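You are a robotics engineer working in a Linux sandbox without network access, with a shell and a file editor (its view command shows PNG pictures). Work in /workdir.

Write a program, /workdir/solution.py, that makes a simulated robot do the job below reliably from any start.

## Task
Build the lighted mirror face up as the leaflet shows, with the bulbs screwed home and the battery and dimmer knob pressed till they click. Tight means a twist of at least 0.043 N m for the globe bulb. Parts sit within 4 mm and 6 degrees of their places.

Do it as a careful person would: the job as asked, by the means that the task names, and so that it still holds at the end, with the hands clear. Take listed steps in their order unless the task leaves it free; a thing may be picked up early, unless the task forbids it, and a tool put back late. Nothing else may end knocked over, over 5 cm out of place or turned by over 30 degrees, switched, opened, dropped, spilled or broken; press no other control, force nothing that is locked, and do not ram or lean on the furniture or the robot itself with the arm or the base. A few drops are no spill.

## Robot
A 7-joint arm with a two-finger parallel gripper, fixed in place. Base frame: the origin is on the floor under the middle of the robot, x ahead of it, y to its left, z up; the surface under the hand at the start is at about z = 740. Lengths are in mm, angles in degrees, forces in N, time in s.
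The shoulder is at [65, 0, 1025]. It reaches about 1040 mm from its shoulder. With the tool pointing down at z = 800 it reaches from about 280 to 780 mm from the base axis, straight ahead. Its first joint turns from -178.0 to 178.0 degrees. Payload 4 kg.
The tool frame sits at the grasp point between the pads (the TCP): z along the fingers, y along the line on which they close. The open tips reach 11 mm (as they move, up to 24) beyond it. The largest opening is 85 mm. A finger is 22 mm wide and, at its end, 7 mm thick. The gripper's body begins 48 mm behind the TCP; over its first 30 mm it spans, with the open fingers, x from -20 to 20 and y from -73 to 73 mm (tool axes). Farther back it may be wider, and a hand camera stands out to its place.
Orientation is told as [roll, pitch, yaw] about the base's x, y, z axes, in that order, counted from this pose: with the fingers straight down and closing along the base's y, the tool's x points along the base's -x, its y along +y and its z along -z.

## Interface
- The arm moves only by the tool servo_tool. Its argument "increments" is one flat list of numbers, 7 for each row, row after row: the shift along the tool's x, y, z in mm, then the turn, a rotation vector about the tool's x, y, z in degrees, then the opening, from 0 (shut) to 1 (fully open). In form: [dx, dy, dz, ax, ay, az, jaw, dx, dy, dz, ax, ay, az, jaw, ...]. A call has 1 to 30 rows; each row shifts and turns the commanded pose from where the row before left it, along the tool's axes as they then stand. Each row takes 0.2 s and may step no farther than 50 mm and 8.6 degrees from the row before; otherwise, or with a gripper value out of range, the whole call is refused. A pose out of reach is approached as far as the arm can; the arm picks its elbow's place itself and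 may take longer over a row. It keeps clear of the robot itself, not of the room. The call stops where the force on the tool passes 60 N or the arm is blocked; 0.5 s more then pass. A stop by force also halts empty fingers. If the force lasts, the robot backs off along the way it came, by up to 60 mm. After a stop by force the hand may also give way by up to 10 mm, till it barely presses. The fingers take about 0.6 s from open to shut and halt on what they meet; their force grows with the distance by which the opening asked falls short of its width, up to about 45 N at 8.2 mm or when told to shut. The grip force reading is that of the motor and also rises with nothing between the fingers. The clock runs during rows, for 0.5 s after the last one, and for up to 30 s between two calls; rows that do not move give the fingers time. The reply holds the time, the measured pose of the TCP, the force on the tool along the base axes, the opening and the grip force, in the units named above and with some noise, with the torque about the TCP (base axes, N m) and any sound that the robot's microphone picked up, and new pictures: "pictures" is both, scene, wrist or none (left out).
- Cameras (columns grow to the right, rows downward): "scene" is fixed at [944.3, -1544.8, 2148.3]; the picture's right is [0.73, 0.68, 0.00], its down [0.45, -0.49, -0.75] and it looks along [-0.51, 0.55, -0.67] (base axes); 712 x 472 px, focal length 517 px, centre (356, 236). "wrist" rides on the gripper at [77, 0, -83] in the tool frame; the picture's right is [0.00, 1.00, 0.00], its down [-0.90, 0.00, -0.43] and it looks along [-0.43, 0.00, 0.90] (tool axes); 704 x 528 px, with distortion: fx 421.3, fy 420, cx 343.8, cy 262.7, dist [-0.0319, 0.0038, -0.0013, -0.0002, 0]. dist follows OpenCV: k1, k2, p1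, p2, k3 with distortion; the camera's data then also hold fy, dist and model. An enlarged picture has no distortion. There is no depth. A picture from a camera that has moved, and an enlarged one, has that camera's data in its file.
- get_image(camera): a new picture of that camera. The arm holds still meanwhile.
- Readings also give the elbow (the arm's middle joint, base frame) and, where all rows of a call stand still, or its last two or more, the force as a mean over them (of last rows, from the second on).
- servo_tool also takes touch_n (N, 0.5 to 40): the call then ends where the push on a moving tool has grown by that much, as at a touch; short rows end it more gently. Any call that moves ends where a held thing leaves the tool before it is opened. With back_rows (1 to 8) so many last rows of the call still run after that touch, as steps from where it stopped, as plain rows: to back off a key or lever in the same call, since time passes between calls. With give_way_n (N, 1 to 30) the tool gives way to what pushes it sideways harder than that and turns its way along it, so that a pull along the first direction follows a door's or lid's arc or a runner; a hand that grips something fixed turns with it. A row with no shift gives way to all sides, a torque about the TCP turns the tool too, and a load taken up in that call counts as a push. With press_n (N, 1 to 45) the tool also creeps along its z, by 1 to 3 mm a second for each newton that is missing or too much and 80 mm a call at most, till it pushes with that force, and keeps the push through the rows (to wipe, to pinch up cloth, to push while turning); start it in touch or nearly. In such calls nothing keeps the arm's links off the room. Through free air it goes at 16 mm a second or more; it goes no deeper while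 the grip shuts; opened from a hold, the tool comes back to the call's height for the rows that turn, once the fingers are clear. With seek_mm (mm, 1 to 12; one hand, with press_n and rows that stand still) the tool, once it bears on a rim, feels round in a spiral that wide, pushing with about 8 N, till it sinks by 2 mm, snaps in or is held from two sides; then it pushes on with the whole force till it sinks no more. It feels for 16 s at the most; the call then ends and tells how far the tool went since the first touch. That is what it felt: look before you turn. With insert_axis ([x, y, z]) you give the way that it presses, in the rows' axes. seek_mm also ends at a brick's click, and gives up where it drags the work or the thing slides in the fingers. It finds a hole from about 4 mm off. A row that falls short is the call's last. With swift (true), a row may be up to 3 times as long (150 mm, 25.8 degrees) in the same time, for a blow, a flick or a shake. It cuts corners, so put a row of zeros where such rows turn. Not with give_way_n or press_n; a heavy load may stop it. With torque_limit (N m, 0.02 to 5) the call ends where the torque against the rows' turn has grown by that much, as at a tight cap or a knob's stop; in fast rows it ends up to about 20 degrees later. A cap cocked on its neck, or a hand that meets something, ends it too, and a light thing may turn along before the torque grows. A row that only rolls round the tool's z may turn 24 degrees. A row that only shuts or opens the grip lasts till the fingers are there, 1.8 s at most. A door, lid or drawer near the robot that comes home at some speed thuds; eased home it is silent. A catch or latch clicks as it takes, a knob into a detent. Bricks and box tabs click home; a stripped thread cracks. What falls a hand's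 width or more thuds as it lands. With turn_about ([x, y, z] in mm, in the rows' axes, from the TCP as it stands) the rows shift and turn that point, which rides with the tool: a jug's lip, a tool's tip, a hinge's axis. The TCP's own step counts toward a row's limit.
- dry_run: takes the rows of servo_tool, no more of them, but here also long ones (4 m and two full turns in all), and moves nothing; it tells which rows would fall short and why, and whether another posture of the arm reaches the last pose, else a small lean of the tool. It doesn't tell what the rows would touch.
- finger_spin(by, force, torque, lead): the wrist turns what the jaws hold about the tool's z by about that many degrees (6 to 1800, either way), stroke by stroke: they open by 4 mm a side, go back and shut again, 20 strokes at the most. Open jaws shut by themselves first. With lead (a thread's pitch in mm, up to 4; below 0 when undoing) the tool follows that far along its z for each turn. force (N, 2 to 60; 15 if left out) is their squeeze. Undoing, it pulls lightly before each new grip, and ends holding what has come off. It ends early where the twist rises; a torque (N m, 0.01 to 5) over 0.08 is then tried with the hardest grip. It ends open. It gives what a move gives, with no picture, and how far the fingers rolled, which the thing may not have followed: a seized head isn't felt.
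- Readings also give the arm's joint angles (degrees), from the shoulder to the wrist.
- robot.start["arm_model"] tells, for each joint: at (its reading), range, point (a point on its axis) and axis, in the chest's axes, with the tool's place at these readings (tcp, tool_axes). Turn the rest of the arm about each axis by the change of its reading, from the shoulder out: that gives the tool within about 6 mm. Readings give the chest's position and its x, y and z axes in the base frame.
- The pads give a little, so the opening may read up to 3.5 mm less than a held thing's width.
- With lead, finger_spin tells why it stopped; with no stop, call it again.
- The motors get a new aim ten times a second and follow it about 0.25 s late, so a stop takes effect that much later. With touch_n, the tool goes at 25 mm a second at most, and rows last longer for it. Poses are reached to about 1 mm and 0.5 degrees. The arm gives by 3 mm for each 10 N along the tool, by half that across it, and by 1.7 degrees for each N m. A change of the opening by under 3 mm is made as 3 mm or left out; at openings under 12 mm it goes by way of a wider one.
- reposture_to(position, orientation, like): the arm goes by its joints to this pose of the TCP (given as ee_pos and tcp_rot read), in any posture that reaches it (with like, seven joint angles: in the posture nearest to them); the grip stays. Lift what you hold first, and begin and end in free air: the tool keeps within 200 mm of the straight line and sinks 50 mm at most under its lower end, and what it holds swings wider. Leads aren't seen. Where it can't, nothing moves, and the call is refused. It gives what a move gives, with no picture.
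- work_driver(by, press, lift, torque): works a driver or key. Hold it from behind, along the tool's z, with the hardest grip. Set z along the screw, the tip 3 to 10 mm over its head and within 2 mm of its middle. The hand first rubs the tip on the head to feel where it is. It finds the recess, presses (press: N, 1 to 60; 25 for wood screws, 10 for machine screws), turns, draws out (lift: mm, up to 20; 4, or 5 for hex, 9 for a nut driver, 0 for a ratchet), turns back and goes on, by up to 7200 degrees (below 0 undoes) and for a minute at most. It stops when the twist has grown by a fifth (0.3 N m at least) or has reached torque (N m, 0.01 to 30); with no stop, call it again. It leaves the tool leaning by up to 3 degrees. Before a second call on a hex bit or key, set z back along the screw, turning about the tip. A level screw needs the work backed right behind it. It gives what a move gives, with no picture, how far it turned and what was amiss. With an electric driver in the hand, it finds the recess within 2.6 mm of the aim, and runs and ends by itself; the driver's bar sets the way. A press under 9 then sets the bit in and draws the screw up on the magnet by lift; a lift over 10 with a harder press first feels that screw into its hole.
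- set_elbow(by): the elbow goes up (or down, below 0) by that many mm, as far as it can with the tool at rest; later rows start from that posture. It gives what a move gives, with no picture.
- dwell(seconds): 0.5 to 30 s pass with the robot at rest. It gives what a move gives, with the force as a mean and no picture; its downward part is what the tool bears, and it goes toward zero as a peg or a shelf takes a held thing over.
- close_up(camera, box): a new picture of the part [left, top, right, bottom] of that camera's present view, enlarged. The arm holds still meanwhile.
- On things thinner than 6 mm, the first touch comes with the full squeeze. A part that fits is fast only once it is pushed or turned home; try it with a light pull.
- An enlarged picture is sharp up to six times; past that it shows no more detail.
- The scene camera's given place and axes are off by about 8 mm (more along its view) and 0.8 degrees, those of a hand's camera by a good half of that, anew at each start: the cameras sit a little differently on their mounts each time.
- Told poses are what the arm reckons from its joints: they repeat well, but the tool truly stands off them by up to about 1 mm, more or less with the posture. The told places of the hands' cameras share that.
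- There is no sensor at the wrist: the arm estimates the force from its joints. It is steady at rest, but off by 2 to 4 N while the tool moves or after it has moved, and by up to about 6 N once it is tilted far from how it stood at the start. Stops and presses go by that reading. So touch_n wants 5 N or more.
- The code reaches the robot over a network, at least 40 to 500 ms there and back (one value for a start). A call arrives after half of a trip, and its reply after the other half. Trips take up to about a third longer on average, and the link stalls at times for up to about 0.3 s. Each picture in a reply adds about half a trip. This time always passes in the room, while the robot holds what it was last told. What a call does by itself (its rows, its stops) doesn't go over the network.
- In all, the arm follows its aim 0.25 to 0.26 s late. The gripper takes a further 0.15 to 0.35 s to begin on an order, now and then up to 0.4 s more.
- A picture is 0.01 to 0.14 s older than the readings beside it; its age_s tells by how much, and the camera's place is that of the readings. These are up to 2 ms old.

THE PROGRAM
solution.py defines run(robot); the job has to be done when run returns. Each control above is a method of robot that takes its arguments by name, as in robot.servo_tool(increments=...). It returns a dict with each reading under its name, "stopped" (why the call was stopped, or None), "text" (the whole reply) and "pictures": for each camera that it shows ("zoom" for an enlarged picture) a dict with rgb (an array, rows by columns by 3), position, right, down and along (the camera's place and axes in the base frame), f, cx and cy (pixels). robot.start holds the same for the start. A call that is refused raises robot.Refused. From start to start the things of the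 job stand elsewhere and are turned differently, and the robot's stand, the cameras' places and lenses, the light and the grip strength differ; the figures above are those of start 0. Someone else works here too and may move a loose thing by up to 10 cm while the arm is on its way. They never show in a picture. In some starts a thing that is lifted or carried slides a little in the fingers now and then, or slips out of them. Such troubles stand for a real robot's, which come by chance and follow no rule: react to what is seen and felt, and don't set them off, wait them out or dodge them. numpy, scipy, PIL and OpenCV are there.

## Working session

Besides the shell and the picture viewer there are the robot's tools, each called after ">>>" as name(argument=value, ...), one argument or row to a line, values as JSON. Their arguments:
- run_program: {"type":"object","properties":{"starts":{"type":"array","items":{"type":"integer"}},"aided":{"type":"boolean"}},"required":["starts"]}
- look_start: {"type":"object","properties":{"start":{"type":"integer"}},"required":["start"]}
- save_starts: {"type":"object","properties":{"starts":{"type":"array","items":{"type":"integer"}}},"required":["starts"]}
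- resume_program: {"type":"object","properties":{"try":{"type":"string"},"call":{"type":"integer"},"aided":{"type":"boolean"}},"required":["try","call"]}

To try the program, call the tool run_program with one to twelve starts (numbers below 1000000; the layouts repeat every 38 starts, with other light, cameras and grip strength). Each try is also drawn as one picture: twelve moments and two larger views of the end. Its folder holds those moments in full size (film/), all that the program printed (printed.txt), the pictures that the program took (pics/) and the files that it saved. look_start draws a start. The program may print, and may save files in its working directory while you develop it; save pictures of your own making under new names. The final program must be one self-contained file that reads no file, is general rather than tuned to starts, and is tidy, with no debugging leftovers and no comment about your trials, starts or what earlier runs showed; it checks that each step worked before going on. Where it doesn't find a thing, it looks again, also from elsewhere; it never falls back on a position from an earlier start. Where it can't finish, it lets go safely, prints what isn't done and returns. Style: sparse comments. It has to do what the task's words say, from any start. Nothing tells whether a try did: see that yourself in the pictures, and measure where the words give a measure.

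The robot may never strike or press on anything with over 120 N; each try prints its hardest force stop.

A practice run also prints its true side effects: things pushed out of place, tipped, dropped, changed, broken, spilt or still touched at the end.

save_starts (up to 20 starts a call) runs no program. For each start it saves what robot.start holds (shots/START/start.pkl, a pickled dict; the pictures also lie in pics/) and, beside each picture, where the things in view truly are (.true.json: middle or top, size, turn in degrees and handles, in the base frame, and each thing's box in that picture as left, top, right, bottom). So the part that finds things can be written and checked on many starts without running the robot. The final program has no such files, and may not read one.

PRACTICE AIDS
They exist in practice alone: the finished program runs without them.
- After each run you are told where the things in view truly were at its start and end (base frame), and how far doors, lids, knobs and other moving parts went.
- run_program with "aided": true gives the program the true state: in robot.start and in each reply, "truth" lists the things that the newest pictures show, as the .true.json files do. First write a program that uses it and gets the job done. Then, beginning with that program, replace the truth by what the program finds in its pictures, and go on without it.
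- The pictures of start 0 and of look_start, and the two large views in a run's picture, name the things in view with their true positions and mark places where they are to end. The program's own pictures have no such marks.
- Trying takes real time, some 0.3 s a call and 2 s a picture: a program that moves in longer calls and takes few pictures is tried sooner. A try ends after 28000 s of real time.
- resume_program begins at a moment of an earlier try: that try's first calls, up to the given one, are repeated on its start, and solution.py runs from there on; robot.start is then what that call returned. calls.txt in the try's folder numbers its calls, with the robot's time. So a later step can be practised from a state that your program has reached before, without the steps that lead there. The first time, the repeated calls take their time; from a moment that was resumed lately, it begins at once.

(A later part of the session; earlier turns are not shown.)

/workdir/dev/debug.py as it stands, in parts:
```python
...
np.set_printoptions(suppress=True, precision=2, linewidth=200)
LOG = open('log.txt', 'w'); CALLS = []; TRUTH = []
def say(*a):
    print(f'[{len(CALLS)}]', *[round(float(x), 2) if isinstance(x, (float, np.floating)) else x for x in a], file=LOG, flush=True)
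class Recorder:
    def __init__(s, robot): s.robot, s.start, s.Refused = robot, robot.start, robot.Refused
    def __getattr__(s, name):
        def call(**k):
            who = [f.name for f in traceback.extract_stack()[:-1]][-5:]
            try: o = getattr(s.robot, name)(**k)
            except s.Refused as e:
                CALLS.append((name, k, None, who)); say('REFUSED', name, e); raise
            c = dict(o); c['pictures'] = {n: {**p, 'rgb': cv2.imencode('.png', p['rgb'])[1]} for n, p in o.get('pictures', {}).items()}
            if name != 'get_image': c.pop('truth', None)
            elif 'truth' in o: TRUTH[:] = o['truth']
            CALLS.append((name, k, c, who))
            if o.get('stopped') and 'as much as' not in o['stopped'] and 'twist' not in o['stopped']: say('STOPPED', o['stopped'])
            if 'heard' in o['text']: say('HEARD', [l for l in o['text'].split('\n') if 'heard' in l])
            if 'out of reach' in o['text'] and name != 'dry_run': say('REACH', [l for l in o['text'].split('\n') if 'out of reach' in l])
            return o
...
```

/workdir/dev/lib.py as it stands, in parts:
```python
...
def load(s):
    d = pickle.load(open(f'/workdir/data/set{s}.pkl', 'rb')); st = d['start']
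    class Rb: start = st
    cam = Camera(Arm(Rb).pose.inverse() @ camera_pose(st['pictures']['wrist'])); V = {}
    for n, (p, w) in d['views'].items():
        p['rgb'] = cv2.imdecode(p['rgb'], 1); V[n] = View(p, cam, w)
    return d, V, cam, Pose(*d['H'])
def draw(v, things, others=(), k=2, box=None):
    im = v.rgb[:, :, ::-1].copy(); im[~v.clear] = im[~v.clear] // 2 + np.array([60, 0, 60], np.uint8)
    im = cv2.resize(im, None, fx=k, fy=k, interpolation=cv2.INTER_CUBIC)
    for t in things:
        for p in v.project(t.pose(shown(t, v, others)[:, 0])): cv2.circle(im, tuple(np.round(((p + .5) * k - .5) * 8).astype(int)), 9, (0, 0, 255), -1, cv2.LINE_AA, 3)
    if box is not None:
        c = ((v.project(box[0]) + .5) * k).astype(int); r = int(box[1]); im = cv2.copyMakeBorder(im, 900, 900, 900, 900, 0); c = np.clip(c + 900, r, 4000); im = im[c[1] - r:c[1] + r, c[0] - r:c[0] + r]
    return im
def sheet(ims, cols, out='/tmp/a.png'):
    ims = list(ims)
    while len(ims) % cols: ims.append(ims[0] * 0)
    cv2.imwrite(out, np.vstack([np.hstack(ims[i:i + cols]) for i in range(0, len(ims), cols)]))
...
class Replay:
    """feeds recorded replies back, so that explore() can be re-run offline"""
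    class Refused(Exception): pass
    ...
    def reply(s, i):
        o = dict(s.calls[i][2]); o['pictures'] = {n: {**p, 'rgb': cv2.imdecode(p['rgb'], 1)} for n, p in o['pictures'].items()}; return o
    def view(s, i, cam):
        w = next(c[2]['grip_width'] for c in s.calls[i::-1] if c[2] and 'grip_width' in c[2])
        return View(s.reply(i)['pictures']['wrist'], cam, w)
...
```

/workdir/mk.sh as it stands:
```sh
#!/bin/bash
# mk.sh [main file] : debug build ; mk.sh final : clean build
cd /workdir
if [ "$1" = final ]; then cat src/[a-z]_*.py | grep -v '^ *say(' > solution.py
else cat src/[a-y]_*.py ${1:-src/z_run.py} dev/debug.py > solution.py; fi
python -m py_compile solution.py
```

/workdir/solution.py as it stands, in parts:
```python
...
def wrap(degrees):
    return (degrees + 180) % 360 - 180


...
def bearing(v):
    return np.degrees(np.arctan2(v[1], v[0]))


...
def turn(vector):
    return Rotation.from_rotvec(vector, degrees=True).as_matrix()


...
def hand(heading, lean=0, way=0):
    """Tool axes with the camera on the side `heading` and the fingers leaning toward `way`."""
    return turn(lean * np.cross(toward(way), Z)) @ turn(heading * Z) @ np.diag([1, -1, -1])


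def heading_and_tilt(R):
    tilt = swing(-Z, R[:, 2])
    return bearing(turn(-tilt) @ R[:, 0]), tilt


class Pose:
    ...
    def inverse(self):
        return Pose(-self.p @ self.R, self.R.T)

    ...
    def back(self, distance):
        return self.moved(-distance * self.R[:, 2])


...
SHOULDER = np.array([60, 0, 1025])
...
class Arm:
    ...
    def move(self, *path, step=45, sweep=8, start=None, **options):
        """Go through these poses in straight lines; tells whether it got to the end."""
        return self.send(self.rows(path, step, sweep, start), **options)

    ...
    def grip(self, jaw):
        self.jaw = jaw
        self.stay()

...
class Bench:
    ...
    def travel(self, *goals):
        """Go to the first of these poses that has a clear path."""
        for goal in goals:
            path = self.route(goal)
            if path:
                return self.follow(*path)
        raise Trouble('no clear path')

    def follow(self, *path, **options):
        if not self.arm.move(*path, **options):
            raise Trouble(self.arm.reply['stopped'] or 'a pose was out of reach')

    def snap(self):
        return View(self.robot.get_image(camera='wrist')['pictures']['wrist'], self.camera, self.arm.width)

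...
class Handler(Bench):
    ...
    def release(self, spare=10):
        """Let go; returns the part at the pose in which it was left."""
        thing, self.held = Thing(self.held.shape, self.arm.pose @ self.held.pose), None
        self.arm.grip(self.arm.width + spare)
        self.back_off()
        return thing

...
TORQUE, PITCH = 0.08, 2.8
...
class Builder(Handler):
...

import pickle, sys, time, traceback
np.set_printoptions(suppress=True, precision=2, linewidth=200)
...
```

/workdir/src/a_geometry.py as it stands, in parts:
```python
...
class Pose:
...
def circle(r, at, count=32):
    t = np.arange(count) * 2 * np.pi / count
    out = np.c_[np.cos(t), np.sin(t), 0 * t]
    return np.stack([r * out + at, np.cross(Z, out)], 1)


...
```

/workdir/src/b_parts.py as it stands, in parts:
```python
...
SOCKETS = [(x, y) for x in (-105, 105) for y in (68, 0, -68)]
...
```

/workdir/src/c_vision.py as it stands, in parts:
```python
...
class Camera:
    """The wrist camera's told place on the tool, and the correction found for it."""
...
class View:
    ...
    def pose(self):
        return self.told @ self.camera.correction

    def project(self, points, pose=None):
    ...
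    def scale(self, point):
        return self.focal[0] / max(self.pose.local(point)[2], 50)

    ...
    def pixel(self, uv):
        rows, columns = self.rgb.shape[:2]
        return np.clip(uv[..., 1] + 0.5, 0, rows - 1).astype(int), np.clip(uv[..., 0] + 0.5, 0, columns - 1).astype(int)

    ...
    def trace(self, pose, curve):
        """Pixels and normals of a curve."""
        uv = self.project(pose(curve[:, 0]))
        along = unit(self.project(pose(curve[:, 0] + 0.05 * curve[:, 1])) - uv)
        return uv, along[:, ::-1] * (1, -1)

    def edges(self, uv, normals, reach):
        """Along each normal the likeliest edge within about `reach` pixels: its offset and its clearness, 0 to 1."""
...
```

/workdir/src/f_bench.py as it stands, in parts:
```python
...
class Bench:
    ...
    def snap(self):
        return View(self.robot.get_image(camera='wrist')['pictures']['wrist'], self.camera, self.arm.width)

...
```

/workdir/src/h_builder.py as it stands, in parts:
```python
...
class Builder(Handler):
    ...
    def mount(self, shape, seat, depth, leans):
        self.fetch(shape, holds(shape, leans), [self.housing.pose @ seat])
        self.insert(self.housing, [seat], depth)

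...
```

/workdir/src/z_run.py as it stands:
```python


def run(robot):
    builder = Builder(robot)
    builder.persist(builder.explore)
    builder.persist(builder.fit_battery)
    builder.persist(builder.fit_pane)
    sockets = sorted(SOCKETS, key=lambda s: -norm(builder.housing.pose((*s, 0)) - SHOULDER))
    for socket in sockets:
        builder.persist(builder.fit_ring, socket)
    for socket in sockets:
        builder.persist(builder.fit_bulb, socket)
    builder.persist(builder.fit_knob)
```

```bash
cd /workdir && cat runs/021_start1/log.txt | cut -c1-260; cat runs/021_start1/printed.txt | head
```

```text
[3] housing [330.66 470.46 776.05] -44.78
[15] calibrated 0.76 [329.54 470.58 785.21] [ 1.27  0.81 -8.67] [-0.13 -0.43  0.27]
[36] tray 0.61 [255.22  34.97  21.41] [ 0.11  0.05 -0.01]
[36] leaflet 0.89 [-51.7  158.33   4.73] [-0.9   5.42  3.45]
[36] pane 0.78 [-294.98  -25.25   32.57] [0.01 0.05 0.01]
[36] found battery@[   1 -189   13] t8/9 err[-0.  -0.6 -1.2] yaw0.3
[36] found bulb@[ 381 -118   25] t67/68 err[ 0.6 -0.1 -0.7] bulb@[325  70  43] t0/0 err[-0.1 -0.9 -0.8] bulb@[255   0  43] t0/0 err[-0.2 -1.  -0.6] bulb@[255  70  43] t0/0 err[ 0.4 -0.3 -0.8] bulb@[184 192  18] t70/68 err[-0.  -0.2 -1.1] bulb@[ 245 -206   18] 
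[36] found ring@[ 321 -138   13] t2/0 err[ 0.1  0.  -0.8] ring@[379 -22  13] t0/0 err[ 0.1 -0.1 -0.8] ring@[ 238 -130   13] t1/0 err[-0.  -0.8 -1. ] ring@[199 -67  13] t0/0 err[ 0.  -0.7 -1.1] ring@[309 -72  12] t1/0 err[ 0.4 -1.  -1.2] ring@[ -90 -175   12] t
[36] found knob@[  85 -165   15] t8/0 err[-0.1 -0.5 -0.1]
[39] pick battery@[   1 -188   14] t9/9 err[-0.2 -0.2 -0.5] yaw0.0 0.94 moved [-0.13  0.35  0.72] lean 0.0 jaw 60 roll -21.37 ease 34.1
[42] gripped 44.7 [-0.29  0.   17.77]
[46] in hand battery@[ 57  11 115] t1/0 err[0.2 0.1 0.2] yaw-0.4 [0.9  0.83] change [-0.18 -0.1   5.8 ] [ 0.28 -0.84  0.08]
[46] track housing 0.81 [ 0.24  0.14 -0.09]
[48] in hand battery@[-1 10 81] t0/1 err[ 0.3 -0.5 -0.7] yaw0.2 [0.93 0.85] change [-0.26 -0.04  0.4 ] [-0.08 -0.02  0.1 ]
[48] track housing 0.58 [-0.5   0.23 -0.05]
[50] entry [-0.09  0.1   0.48] battery@[-1 10 58] t0/1 err[  0.2  -0.8 -23.5] yaw-0.3
[51] lowered [ 0.71 -0.2   0.18] None [1.4, 0.1, 2.8]
[57] touched [ 0.55  0.47 -1.41]
[58] HEARD ['heard: snap']
[58] pressed 25 [  0.75   0.87 -11.11] [-3.2, -6.5, 25.0]
[61] confirm battery@[ 0 10 36] t0/0 err[-0.6 -1.  -0.9] yaw0.0 0.0 [0. 0. 0.]
[67] pane pane@[-295  -25   33] t0/0 err[ 0.1 -0.6 -0.4] yaw-0.0 0.81 [-294.99  -25.24   33.07]
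[68] pane plan -30 15
[75] lifted 2.9 [107.4, 75.7, -33.3, 78.6, 105.0, 109.4, 124.1] [ 0.03  0.9  -0.46]
[78] probe [-0.12  0.14  0.14] [0.33 0.35 0.14]
[89] seated pane@[-1  1 49] t0/0 err[ 0.3 -0.1 -0.4] yaw-0.3 0.58 [-0.65  0.66  3.  ] 0.19
[89] track housing 0.63 [ 0.47 -0.25  1.2 ]
[92] pick ring@[ 237 -130   13] t1/0 err[-0.3 -0.  -1.1] 0.76 moved [-0.31  0.78 -0.07] lean 0.0 jaw 50 roll -76.6 ease 74.68
[95] gripped 34.8 [-0.33  0.   18.88]
[99] in hand ring@[-160   52  130] t1/1 err[-0.5  0.3 -0.8] [0.84 0.76] change [-0.18 -0.15 -0.24] [-0.57 -0.46 -0.  ]
[99] track housing 0.77 [-0.04  0.32  0.1 ]
[101] in hand ring@[-106   68  104] t0/1 err[ 0.4  0.4 -0.3] [0.77 0.69] change [ 0.15 -0.03 -0.16] [-0.05 -0.24 -0.  ]
[101] track housing 0.68 [ 0.02  0.01 -0.47]
[103] entry [ 0.44  0.13 -0.58] ring@[-105   69   79] t0/1 err[  1.9   0.5 -24.8]
[104] lowered [ 0.14 -0.17  0.12] None [-0.9, 1.2, 2.0]
[107] confirm ring@[-105   68   56] t0/0 err[-0.5 -0.3 -0.7] 0.74 [ 0.52 -0.43 -0.54]
[110] pick ring@[ -91 -175   13] t0/0 err[-0.3 -0.2 -1. ] 0.79 moved [-0.34  0.51  0.32] lean 0.0 jaw 50 roll -93.57 ease 82.8
[113] gripped 34.1 [ 0.    0.   20.43]
[117] in hand ring@[145  28 130] t1/1 err[ 0.6 -1.2 -1.6] [0.78 0.72] change [-0.53  0.01 -2.2 ] [-0.08 -0.35  0.  ]
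[117] track housing 0.73 [ 0.08 -0.04 -0.21]
[119] in hand ring@[104  69 105] t1/0 err[ 0.   0.3 -0.2] [0.78 0.68] change [ 0.61 -0.15 -0.88] [ 0.39 -0.15  0.  ]
[119] track housing 0.7 [-0.04 -0.03 -0.02]
[121] entry [-0.21  0.31 -0.38] ring@[105  69  79] t0/0 err[ -0.   -0.8 -25.6]
[122] lowered [ 0.29  0.11 -0.08] None [-0.5, 0.7, 3.2]
[125] confirm ring@[105  68  56] t1/0 err[ 0.1 -0.6 -0.4] 0.71 [ 0.26 -0.3  -0.11]
[128] pick ring@[ 320 -138   13] t1/0 err[-0.4  0.7 -1. ] 0.77 moved [-0.48  0.66 -0.19] lean 0.0 jaw 50 roll -64.24 ease 83.89
[131] gripped 34.8 [ 0.47  0.   20.01]
[135] in hand ring@[-58  28 126] t1/1 err[ 0.4  0.4 -0.4] [0.8  0.72] change [ 0.04 -0.1  -0.66] [-0.55 -0.21 -0.  ]
[135] track housing 0.63 [-0.11  0.66  1.01]
[137] in hand ring@[-106    0  105] t1/1 err[ 0.1 -0.4 -0.2] [0.84 0.76] change [ 0.08 -0.01 -0.09] [-0.14  0.08  0.  ]
[137] track housing 0.54 [-0.21 -0.23  0.12]
[139] entry [-0.23  0.26  0.31] ring@[-106    0   81] t0/1 err[ -0.1  -0.1 -24. ]
[140] lowered [ 0.67 -0.24 -0.79] None [-0.8, 1.2, 1.8]
[143] confirm ring@[-105    1   57] t0/0 err[-0.4  0.6  0. ] 0.8 [ 0.36  0.33 -0.71]
[146] pick ring@[198 -67  12] t1/0 err[-0.4  0.3 -1.3] 0.75 moved [-0.37  0.97 -0.18] lean 0.0 jaw 50 roll -82.9 ease 80.8
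[149] gripped 34.1 [ 0.17  0.   19.77]
[153] in hand ring@[ 48   0 129] t1/0 err[ 0.2  0.  -0.1] [0.8  0.72] change [ 0.11 -0.12 -0.76] [-0.17 -1.02 -0.  ]
[153] track housing 0.52 [-0.41 -0.26 -0.09]
[155] in hand ring@[105   0 106] t0/1 err[-0.3  0.1 -0.7] [0.8  0.72] change [ 0.08  0.   -0.11] [ 0.04 -0.05  0.  ]
[155] track housing 0.5 [-0.08 -0.11 -0.99]
[157] entry [0.02 0.02 0.58] ring@[104   0  80] t0/1 err[ -0.5   1.2 -26.6]
[158] lowered [-0.48  0.52  0.08] None [-0.4, -0.4, 2.1]
[161] confirm ring@[104   1  56] t1/0 err[-0.4  0.4 -0.2] 0.69 [-0.16  0.17 -0.06]
[164] pick ring@[309 -72  12] t1/0 err[-0.  -0.3 -1.1] 0.79 moved [-0.4   0.76  0.05] lean 0.0 jaw 50 roll -69.6 ease 78.83
[167] gripped 34.3 [-0.08  0.   19.73]
[171] in hand ring@[-56 -96 127] t1/1 err[0.4 0.2 0. ] [0.85 0.77] change [-0.33 -0.12 -0.53] [-0.48 -0.55 -0.  ]
[171] track housing 0.61 [ 0.69 -0.35  1.11]
[173] in hand ring@[-106  -68  104] t1/1 err[-0.1  0.2 -0.5] [0.83 0.75] change [ 0.08  0.02 -0.02] [-0.18  0.14  0.  ]
[173] track housing 0.56 [-0.11 -0.11  0.05]
[175] entry [ 0.12  0.58 -0.22] ring@[-106  -67   80] t0/1 err[  0.5   1.1 -24.4]
[176] lowered [-0.28 -0.12  3.08] stopped in row 8: the force on the tool changed by as much as was asked; the commanded pose now lies on the row's line, as far along as the tool got [-0.7, 0.3, 1.0]
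[179] confirm ring@[-105  -67   56] t0/0 err[-0.1  0.1 -0.4] 0.76 [ 0.68  0.13 -1.26]
[182] pick ring@[379 -22  13] t0/0 err[-0.2  0.4 -0.7] 0.84 moved [-0.31  0.57  0.06] lean 0.0 jaw 50 roll -64.48 ease 67.81
[185] gripped 34.1 [ 0.39  0.   19.04]
[189] in hand ring@[ 144 -109  128] t0/0 err[ 0.2 -0.3 -0.9] [0.8  0.72] change [-0.4  -0.13  1.  ] [ 0.03 -0.19 -0.  ]
[189] track housing 0.88 [ 2.27  1.01 -1.32]
[191] in hand ring@[105 -67 102] t0/1 err[-0.3 -0.4 -0.5] [0.78 0.7 ] change [ 0.05  0.   -0.11] [ 0.25 -0.32  0.  ]
[191] track housing 0.63 [-0.4  -0.2  -0.49]
[193] entry [ 0.42  0.05 -0.14] ring@[105 -67  79] t0/1 err[ -0.7  -0.2 -23.9]
[194] lowered [-0.18 -0.35  0.36] None [-0.1, 0.7, 3.6]
[197] confirm ring@[105 -68  56] t0/0 err[-0.2 -0.6 -0.7] 0.74 [ 0.21 -0.14  0.1 ]
[200] pick bulb@[ 245 -205   18] t81/80 err[ 0.2 -1.1 -0.7] 0.86 moved [0.02 0.26 0.49] lean 28.0 jaw 45.6 roll 107.47 ease 28.35
[203] gripped 37.2 [ 0.5   0.   14.43]
[207] in hand bulb@[-112   69  188] t4/4 err[-0.   0.3 -0.3] [0.87 0.79] change [ 0.15 -0.16  0.13] [ 3.89 -0.94 -0.  ]
[207] track housing 0.5 [-0.47 -2.93  2.37]
[209] in hand bulb@[-100   70  133] t1/0 err[-0.7 -0.2 -0.6] [0.81 0.73] change [ 0.07 -0.06 -0.11] [ 0.25 -0.21  0.  ]
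[209] track housing 0.63 [-0.32  1.01 -0.35]
[211] entry [ 0.39 -0.43  0.53] bulb@[-102   69  109] t0/0 err[ -2.7   0.8 -24.5]
[212] lowered [ 0.49 -0.13  3.93] stopped in row 4: the force on the tool changed by as much as was asked; the commanded pose now lies on the row's line, as far along as the tool got [-0.3, 1.2, 0.7]
[213] STOPPED stopped in row 10: it sank and bears again, or is held from two sides; the commanded pose is now the measured one
[213] SOUGHT [-2.71  2.57 -2.47] stopped in row 10: it sank and bears again, or is held from two sides; the commanded pose is now the measured one
[213] real time 335.22 cpu 35.24
```

View /workdir/runs/021_start1/film.png

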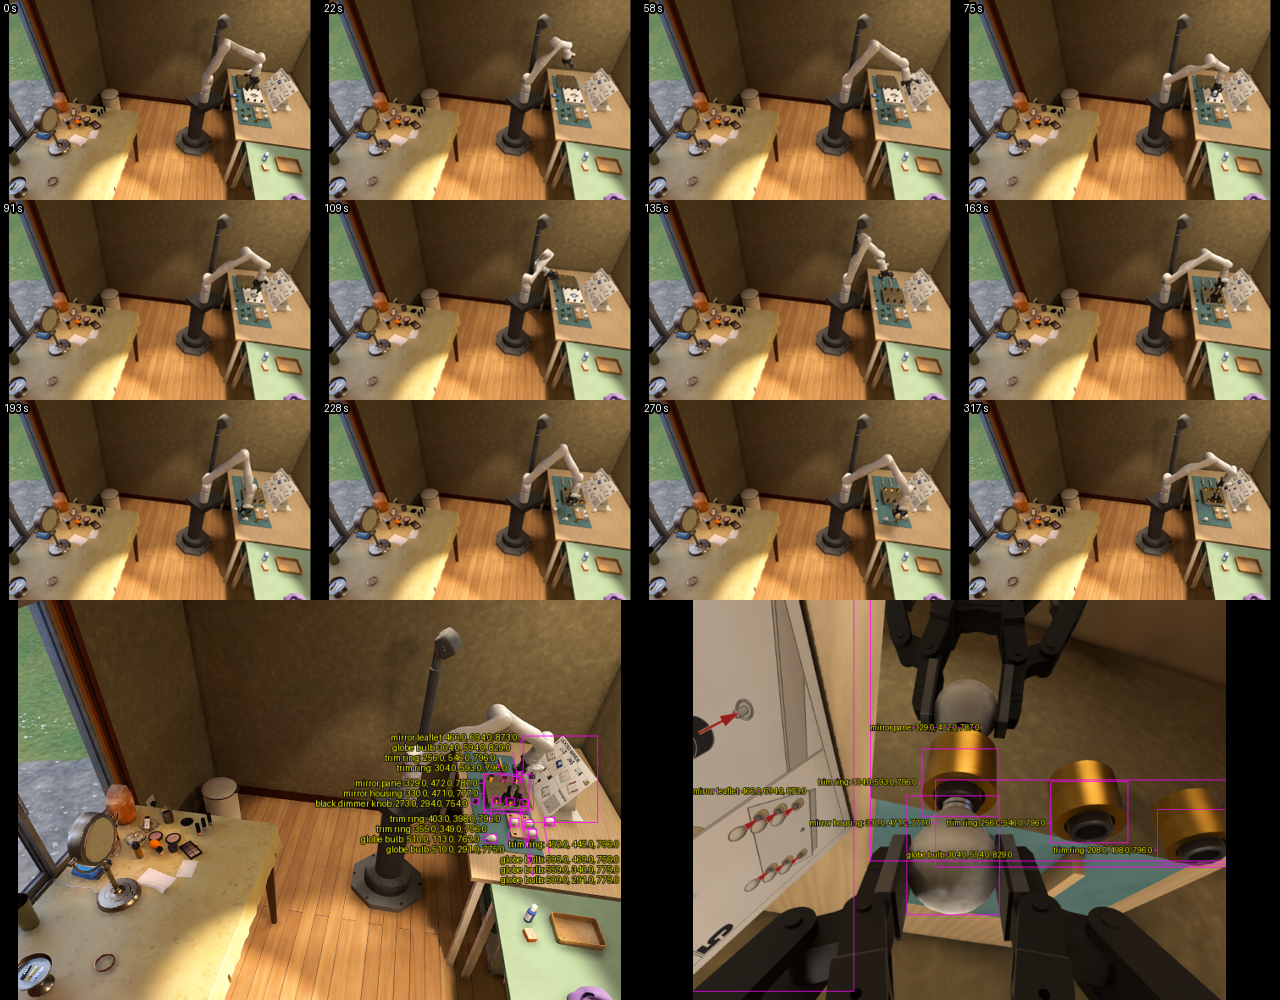

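```bash
cd /workdir && cat >> dev/lib.py <<'EOF'
def replay(folder, hook=None, stop=None):
    """re-run that try's own solution.py offline; hook(ns) may patch it"""
    src = open(f'/workdir/runs/{folder}/solution.py').read().split('import pickle, sys, time, traceback')[0]
    ns = {}; exec(src, ns); r = Replay(folder); ns['say'] = lambda *a: None; ns['Bench'].told = lambda s, t: ''; ns['replay'] = r
    if hook: hook(ns)
    try: ns['run'](r)
    except (SystemExit, IndexError): pass
    return ns
EOF
cat > /tmp/t12.py <<'EOF'
exec(open('/workdir/dev/lib.py').read())
ims=[]
def hook(ns):
    old=ns['Handler'].track
    def track(self,host,views,load=None):
        s=old(self,host,views,load)
        if ns['replay'].i in (89,99,101,155,189,207,209,46,48):
            ims.append(draw(views[-1],[host]+[load]*bool(load),[*self.things]+[load]*bool(load),k=1))
        return s
    ns['Handler'].track=track
replay('021_start1',hook); sheet(ims,3)
EOF
python /tmp/t12.py
```

```text
(no output)
```

View /tmp/a.png

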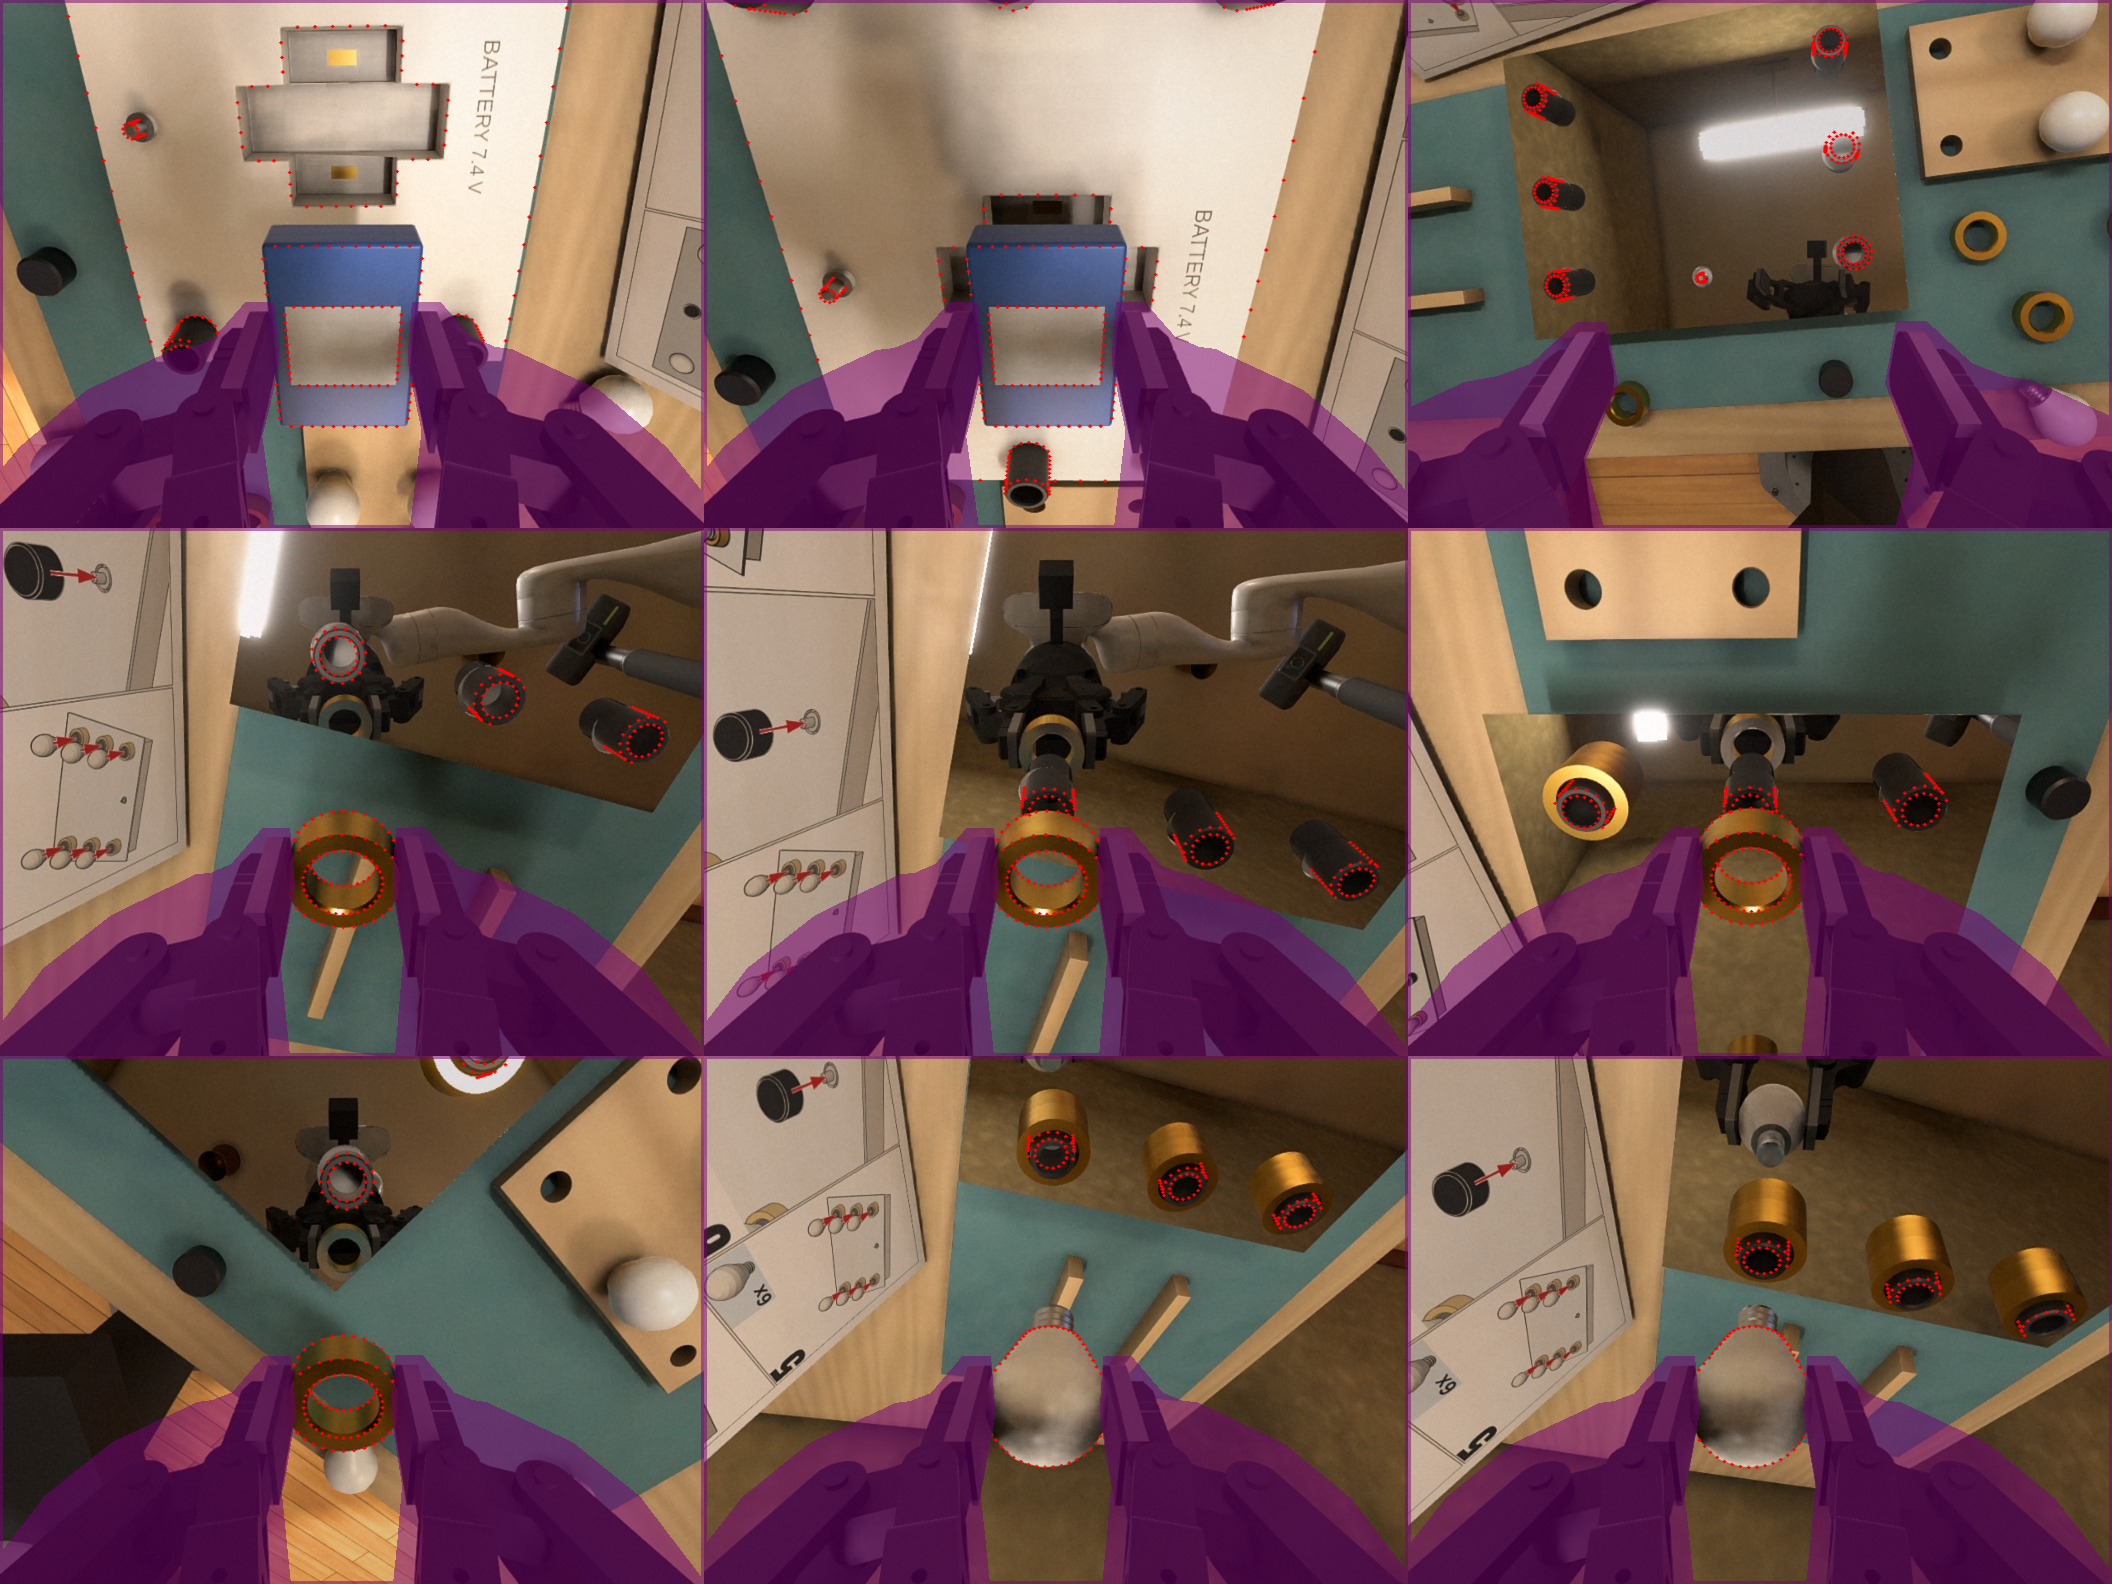

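```bash
cd /workdir && cat > /tmp/t13.py <<'EOF'
exec(open('/workdir/dev/lib.py').read())
S={}
def hook(ns):
    old=ns['Handler'].track
    def track(self,host,views,load=None):
        if 'H' not in S: S['H']=Pose(host.pose.p,host.pose.R); S['cam']=(self.camera.mount.p,self.camera.mount.R,self.camera.correction.p,self.camera.correction.R)
        S[ns['replay'].i]=1
        return old(self,host,views,load)
    ns['Handler'].track=track
replay('021_start1',hook); pickle.dump(S,open('/tmp/S21.pkl','wb'))
EOF
python /tmp/t13.py; cat > /tmp/t14.py <<'EOF'
exec(open('/workdir/dev/lib.py').read())
S=pickle.load(open('/tmp/S21.pkl','rb')); cam=Camera(Pose(*S['cam'][:2])); cam.correction=Pose(*S['cam'][2:]); cam.doubt=.6; r=Replay('021_start1'); H=S['H']; ims=[]
for i,k in ((48,4),(48,1),(99,0),(99,1),(99,2),(101,1),(107,0),(155,3),(189,5),(207,0),(207,1),(209,0),(209,1),(125,3),(197,5)):
    v=r.view(i-1,cam); c=H((*SOCKETS[k],20)); s=v.scale(c); K=380/(44*s); uv=v.project(c)
    M=np.array([[K,0,190-K*uv[0]],[0,K,190-K*uv[1]]]); im=cv2.warpAffine(v.rgb[:,:,::-1],M,(380,380),flags=cv2.INTER_CUBIC); im=(255*(im/255.)**.6).astype(np.uint8)
    for rr,z,col in ((10.5,21,(0,0,255)),(7.35,21.3,(0,255,0))):
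        for p in v.project(H(circle(rr,(*SOCKETS[k],z),16)[:,0])): cv2.circle(im,tuple(np.round(M@[*p,1]).astype(int)),2,col,-1)
    ims.append(im)
sheet(ims,5)
EOF
python /tmp/t14.py
```

```text
(no output)
```

View /tmp/a.png

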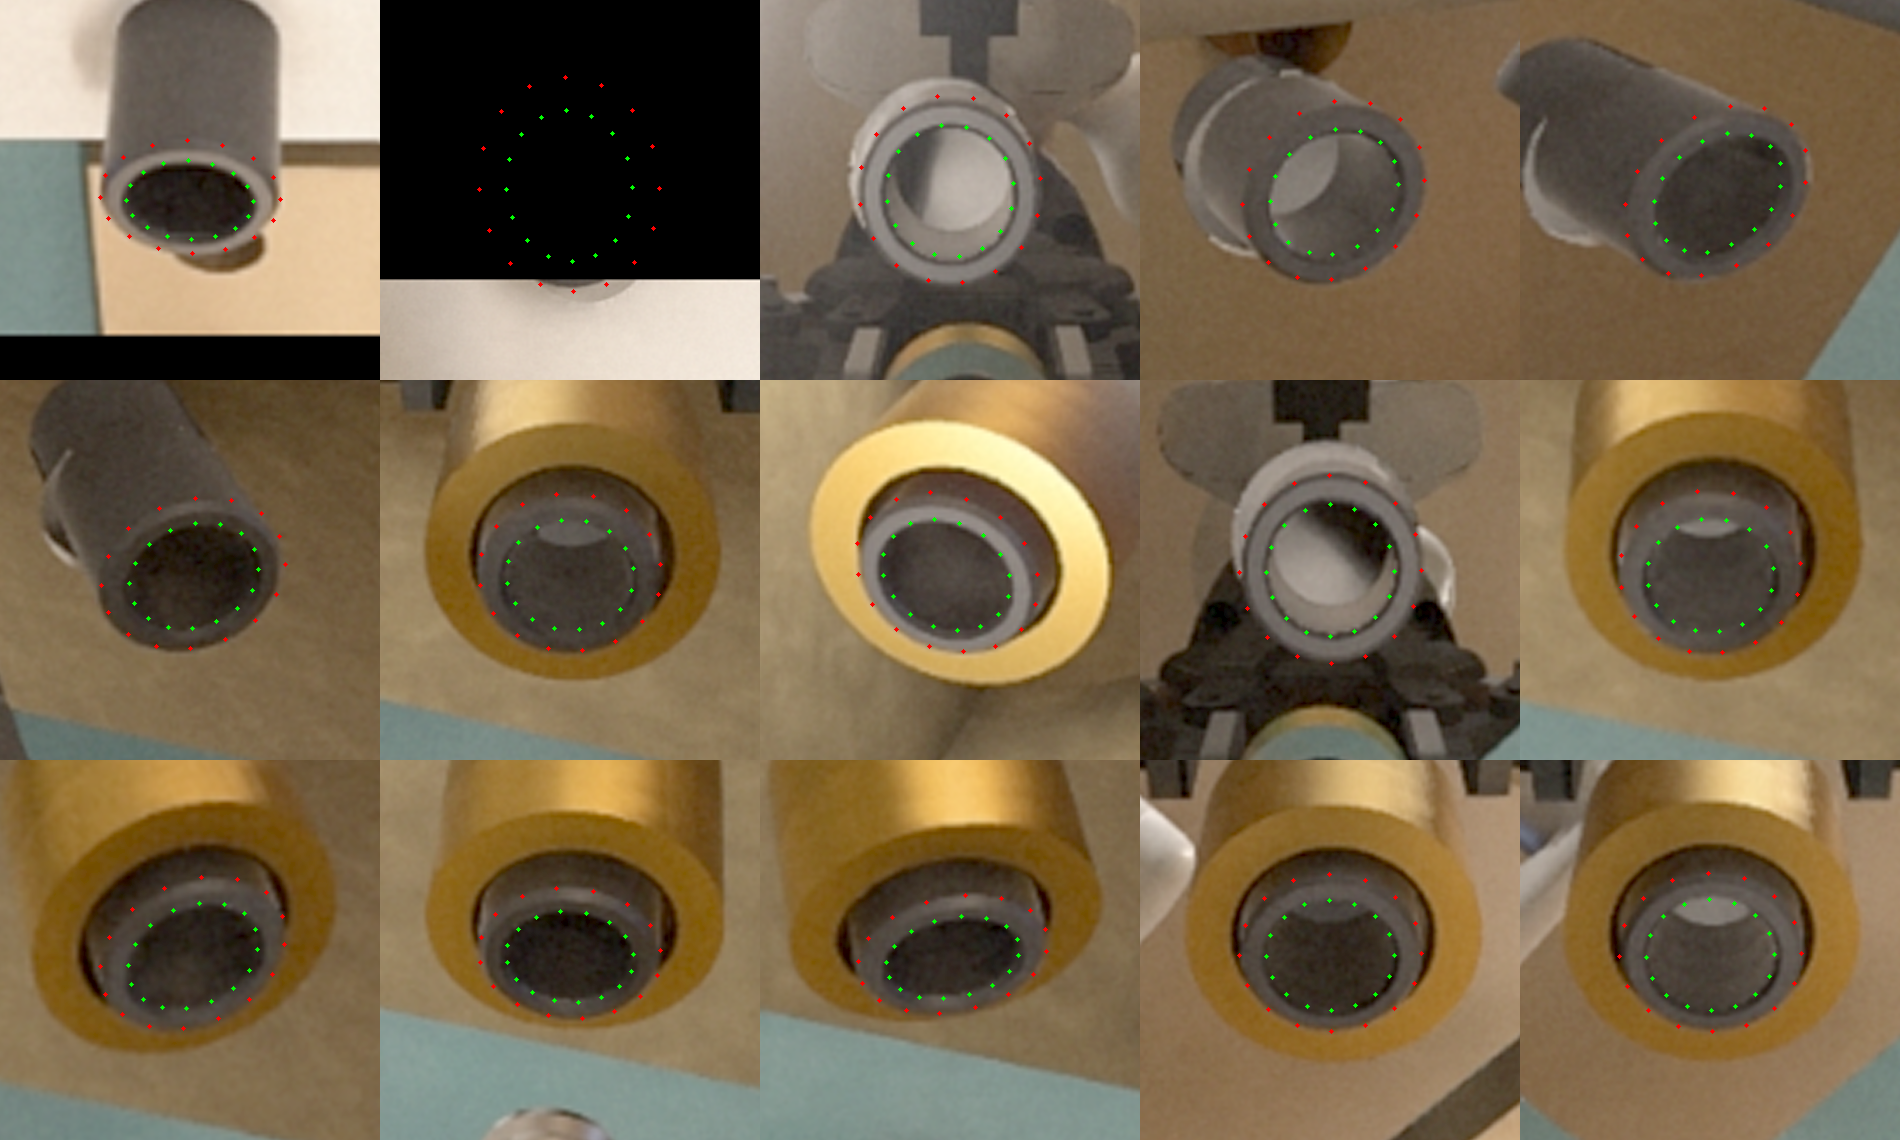

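```bash
cd /workdir && cat > /tmp/t15.py <<'EOF'
exec(open('/workdir/dev/lib.py').read())
S=pickle.load(open('/tmp/S21.pkl','rb')); cam=Camera(Pose(*S['cam'][:2])); cam.correction=Pose(*S['cam'][2:]); cam.doubt=.6; r=Replay('021_start1'); H=S['H']
vs=[r.view(i,cam) for i,c in enumerate(r.calls) if c[0]=='get_image' and i>44 and 'pick' not in c[3]]
print(len(vs), H.p)
def sc(rr,z):
    t=[]
    for v in vs:
        for k in SOCKETS:
            c=circle(rr,(*k,z),24); uv,n=v.trace(H,c); ok=v.clear[v.pixel(uv)]
            if ok.sum()>12 and v.scale(H((*k,20)))>2: o,cl=v.edges(uv[ok],n[ok],1.); t.append(cl*np.exp(-.5*(o/1.)**2))
    return np.concatenate(t).mean()
zs=(20.5,21,21.5,22,22.5,23)
print('    ',zs)
for rr in np.arange(7,11,.3): print(round(rr,1),np.array([sc(rr,z) for z in zs]))
EOF
python /tmp/t15.py
```

```text
27 [329.54 470.58 785.21]
     (20.5, 21, 21.5, 22, 22.5, 23)
7.0 [0.38 0.42 0.41 0.34 0.29 0.29]
7.3 [0.4  0.47 0.48 0.45 0.4  0.38]
7.6 [0.41 0.47 0.53 0.56 0.54 0.49]
7.9 [0.43 0.47 0.53 0.6  0.61 0.55]
8.2 [0.45 0.46 0.48 0.51 0.52 0.51]
8.5 [0.44 0.41 0.37 0.34 0.35 0.41]
8.8 [0.41 0.37 0.3  0.25 0.27 0.34]
9.1 [0.38 0.35 0.32 0.31 0.33 0.36]
9.4 [0.36 0.35 0.38 0.44 0.47 0.45]
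9.7 [0.35 0.37 0.44 0.52 0.55 0.51]
10.0 [0.41 0.45 0.49 0.52 0.52 0.48]
10.3 [0.49 0.54 0.53 0.47 0.42 0.39]
10.6 [0.5  0.54 0.52 0.43 0.34 0.3 ]
10.9 [0.44 0.45 0.42 0.36 0.3  0.26]
```

```bash
cd /workdir && python - <<'EOF'
s=open('dev/debug.py').read()
s=s.replace("""    def __init__(s, robot): s.robot, s.start, s.Refused = robot, robot.start, robot.Refused
""","""    def __init__(s, robot):
        s.robot, s.start, s.Refused, s.old = robot, robot.start, robot.Refused, []
        if RESUME: s.start, s.old = pickle.load(open(f'/workdir/runs/{RESUME[0]}/calls.pkl', 'rb')); s.old = s.old[:RESUME[1]]
    def live(s, name, k):
        if len(CALLS) >= len(s.old): return getattr(s.robot, name)(**k)
        n, _, o, who = s.old[len(CALLS)]; assert n == name, (len(CALLS), n, name, who)
        if o is None: raise s.Refused()
        return {**o, 'pictures': {n: {**p, 'rgb': cv2.imdecode(p['rgb'], 1)} for n, p in o['pictures'].items()}}
""").replace("try: o = getattr(s.robot, name)(**k)","try: o = s.live(name, k)").replace("CALLS = []; TRUTH = []","CALLS = []; TRUTH = []; RESUME = None")
open('dev/debug.py','w').write(s)
open('mk.sh','w').write('''#!/bin/bash
# mk.sh [main file] : debug build ; mk.sh final : clean build ; RES="021_start1 213" mk.sh : replays that log up to that call first
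cd /workdir
if [ "$1" = final ]; then cat src/[a-z]_*.py | grep -v '^ *say(' > solution.py
else cat src/[a-y]_*.py ${1:-src/z_run.py} dev/debug.py > solution.py
[ -n "$RES" ] && echo "RESUME = ('${RES% *}', ${RES#* })" >> solution.py
fi
python -m py_compile solution.py
''')
EOF
tail -5 runs/021_start1/calls.txt | cut -c1-200
cat > dev/wind1.py <<'EOF'

def _wind(self, seat):
    a = self.arm; c = self.housing.pose((-105, 68, 52)); c[2] = seat.p[2]; out = bearing(c - SHOULDER)
    def truth():
        self.snap(); say('   true', [(t['centre'], t['tilt'], t['yaw']) for t in TRUTH if 'bulb' in t['name'] and t['centre'][2] > 800 or 'hous' in t['name']])
    truth(); self.release(); truth()
    def tool(deg, z): return Pose(c + z * Z, hand(out + deg, 30, out + deg)).back(9)
    a.jaw = 50; self.travel(tool(45, 0).back(45)); truth(); z = 0
    for n in range(16):
        self.follow(tool(45, z), step=10); a.grip(32); m0 = np.array(a.reply['moment'])
        ok = a.move(*[tool(45 - d, z - d * PITCH / 360) for d in range(15, 91, 15)], torque_limit=0.1, start=tool(45, z))
        done = wrap(heading_and_tilt(tool(45, z).R)[0] - heading_and_tilt(a.pose.R)[0])
        say('stroke', n, ok, done, a.width, a.reply['stopped'], 'F', a.reply['wrist_force'], 'M', m0, a.reply['moment'], a.pose(9 * Z) - c)
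        z -= done * PITCH / 360
        if not ok: break
        a.grip(48)
        self.follow(*[tool(45 - d, z) for d in (60, 30, 5)])
        if n % 3 == 0: truth()
    truth()
    for k in range(12):
        P = Pose(c); a.move(P @ Pose(R=turn(-3 * Z)) @ P.inverse() @ a.pose); say('more', k, a.reply['moment'], a.reply['wrist_force'], heading_and_tilt(a.pose.R)[0], a.reply['stopped'])
    truth(); raise SystemExit
Builder.wind = _wind
EOF
cat src/z_run.py >> dev/wind1.py; RES="021_start1 213" ./mk.sh dev/wind1.py
```

```text
209 304.0 s get_image
210 305.4 s servo_tool
211 306.4 s servo_tool
212 308.1 s servo_tool
213 317.3 s servo_tool
```

>>> resume_program(
  try="runs/021_start1",
  call=213,
  aided=true,
)

```text
start 1: the program ran to its end; ended at 382 s after 30 calls; force stops 0; side effects: glo bulb0 is still touched; picture: runs/022_start1/film.png
truly, at the start (base frame, mm): mirror housing middle [330.0, 471.0, 777.0], turned -45.0 degrees; mirror pane middle [103.0, 662.0, 771.0], turned -45.0 degrees; trim ring middle [423.0, 283.0, 753.0], turned -57.0 degrees; trim ring middle [406.0, 211.0, 753.0], turned -158.0 degrees; trim ring middle [497.0, 202.0, 753.0], turned 126.0 degrees; trim ring middle [142.0, 411.0, 753.0], turned 89.0 degrees; trim ring middle [582.0, 187.0, 753.0], turned -147.0 degrees; trim ring middle [459.0, 146.0, 753.0], turned -45.0 degrees; battery pack middle [197.0, 337.0, 754.0], turned -131.0 degrees; globe bulb middle [358.0, 161.0, 757.0], turned 135.0 degrees; globe bulb middle [510.0, 291.0, 775.0], turned -45.0 degrees; globe bulb middle [510.0, 113.0, 762.0], turned -105.0 degrees; globe bulb middle [595.0, 469.0, 756.0], turned -171.0 degrees; globe bulb middle [559.0, 340.0, 775.0], turned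 -45.0 degrees; globe bulb middle [609.0, 291.0, 775.0], turned -45.0 degrees; black dimmer knob middle [273.0, 294.0, 754.0], turned -179.0 degrees
truly, at the end (base frame, mm): mirror housing middle [330.0, 472.0, 777.0], turned -45.0 degrees; mirror pane middle [330.0, 473.0, 787.0], turned -46.0 degrees; trim ring middle [404.0, 398.0, 796.0], turned -58.0 degrees; trim ring middle [453.0, 444.0, 796.0], turned -166.0 degrees; trim ring middle [356.0, 349.0, 796.0], turned -14.0 degrees; trim ring middle [257.0, 547.0, 796.0], turned 165.0 degrees; globe bulb middle [305.0, 594.0, 828.0], turned 153.0 degrees; globe bulb middle [510.0, 291.0, 775.0], turned -45.0 degrees; globe bulb middle [510.0, 114.0, 762.0], turned -105.0 degrees; globe bulb middle [595.0, 469.0, 756.0], turned -171.0 degrees; globe bulb middle [559.0, 340.0, 775.0], turned -45.0 degrees; globe bulb middle [609.0, 291.0, 775.0], turned -45.0 degrees; black dimmer knob middle [273.0, 294.0, 754.0], turned -179.0 degrees; mirror leaflet middle [466.0, 694.0, 873.0], turned -39.0 degrees; project board middle [305.0, 446.0, 755.0], turned -45.0 degrees
```

```bash
cd /workdir && awk -F'[][]' '$2>=212' runs/022_start1/log.txt | cut -c1-330
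```

```text
[212] lowered [ 0.49 -0.13  3.93] stopped in row 4: the force on the tool changed by as much as was asked; the commanded pose now lies on the row's line, as far along as the tool got [-0.3, 1.2, 0.7]
[213] STOPPED stopped in row 10: it sank and bears again, or is held from two sides; the commanded pose is now the measured one
[213] SOUGHT [-2.71  2.57 -2.47] stopped in row 10: it sank and bears again, or is held from two sides; the commanded pose is now the measured one
[214]    true [([330.0, 471.0, 777.0], 0, -45.0), ([304.0, 594.0, 829.0], 0, -19.0)]
[217]    true [([330.0, 471.0, 777.0], 0, -45.0), ([304.0, 594.0, 829.0], 0, -19.0)]
[220]    true [([330.0, 471.0, 777.0], 0, -45.0), ([304.0, 594.0, 829.0], 0, -19.0)]
[223] stroke 0 True 89.62 37.7 None F [-6.7, -0.1, -0.7] M [0.09 0.28 0.09] [0.28, -0.2, 0.1] [-4.06  1.   -0.58]
[226]    true [([330.0, 472.0, 777.0], 0, -45.0), ([305.0, 594.0, 829.0], 0, -90.0)]
[229] STOPPED stopped in row 12: the torque grew by the amount asked; the commanded pose is now the measured one
[229] stroke 1 False 80.84 37.7 stopped in row 12: the torque grew by the amount asked; the commanded pose is now the measured one F [-0.5, 0.0, -1.5] M [-0.34  0.13  0.15] [0.14, -0.37, 0.14] [-3.41  0.93 -1.14]
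[230]    true [([330.0, 472.0, 777.0], 0, -45.0), ([305.0, 594.0, 828.0], 0, -171.0)]
[231] more 0 [0.03, -0.41, 0.09] [0.6, 0.1, -0.7] 28.67 None
[232] more 1 [0.1, -0.44, 0.03] [-1.2, 0.2, 0.1] 25.7 None
[233] more 2 [-0.04, -0.27, 0.01] [-1.1, 0.8, 0.9] 22.7 None
[234] more 3 [-0.02, -0.51, 0.03] [-1.7, 1.0, -0.4] 19.6 None
[235] more 4 [0.05, -0.04, 0.03] [-0.3, 0.8, 0.7] 16.4 None
[236] more 5 [0.14, -0.21, 0.15] [-0.4, 0.9, 0.9] 13.7 None
[237] more 6 [0.07, -0.25, 0.06] [-2.3, -1.6, 0.5] 10.47 None
[238] more 7 [0.09, -0.26, 0.14] [-3.2, -2.6, 0.8] 7.67 None
[239] more 8 [0.0, -0.35, 0.1] [-3.4, -2.6, 1.1] 4.4 None
[240] more 9 [0.17, -0.33, 0.13] [-3.1, -3.5, 0.6] 1.47 None
[241] more 10 [0.13, -0.11, 0.16] [-3.0, -4.1, 3.3] -1.53 None
[242] more 11 [-0.05, -0.31, 0.03] [-2.9, -2.3, 1.6] -4.53 None
[243]    true [([330.0, 472.0, 777.0], 0, -45.0), ([305.0, 594.0, 828.0], 0, 153.0)]
[243] real time 219.88 cpu 37.79
```

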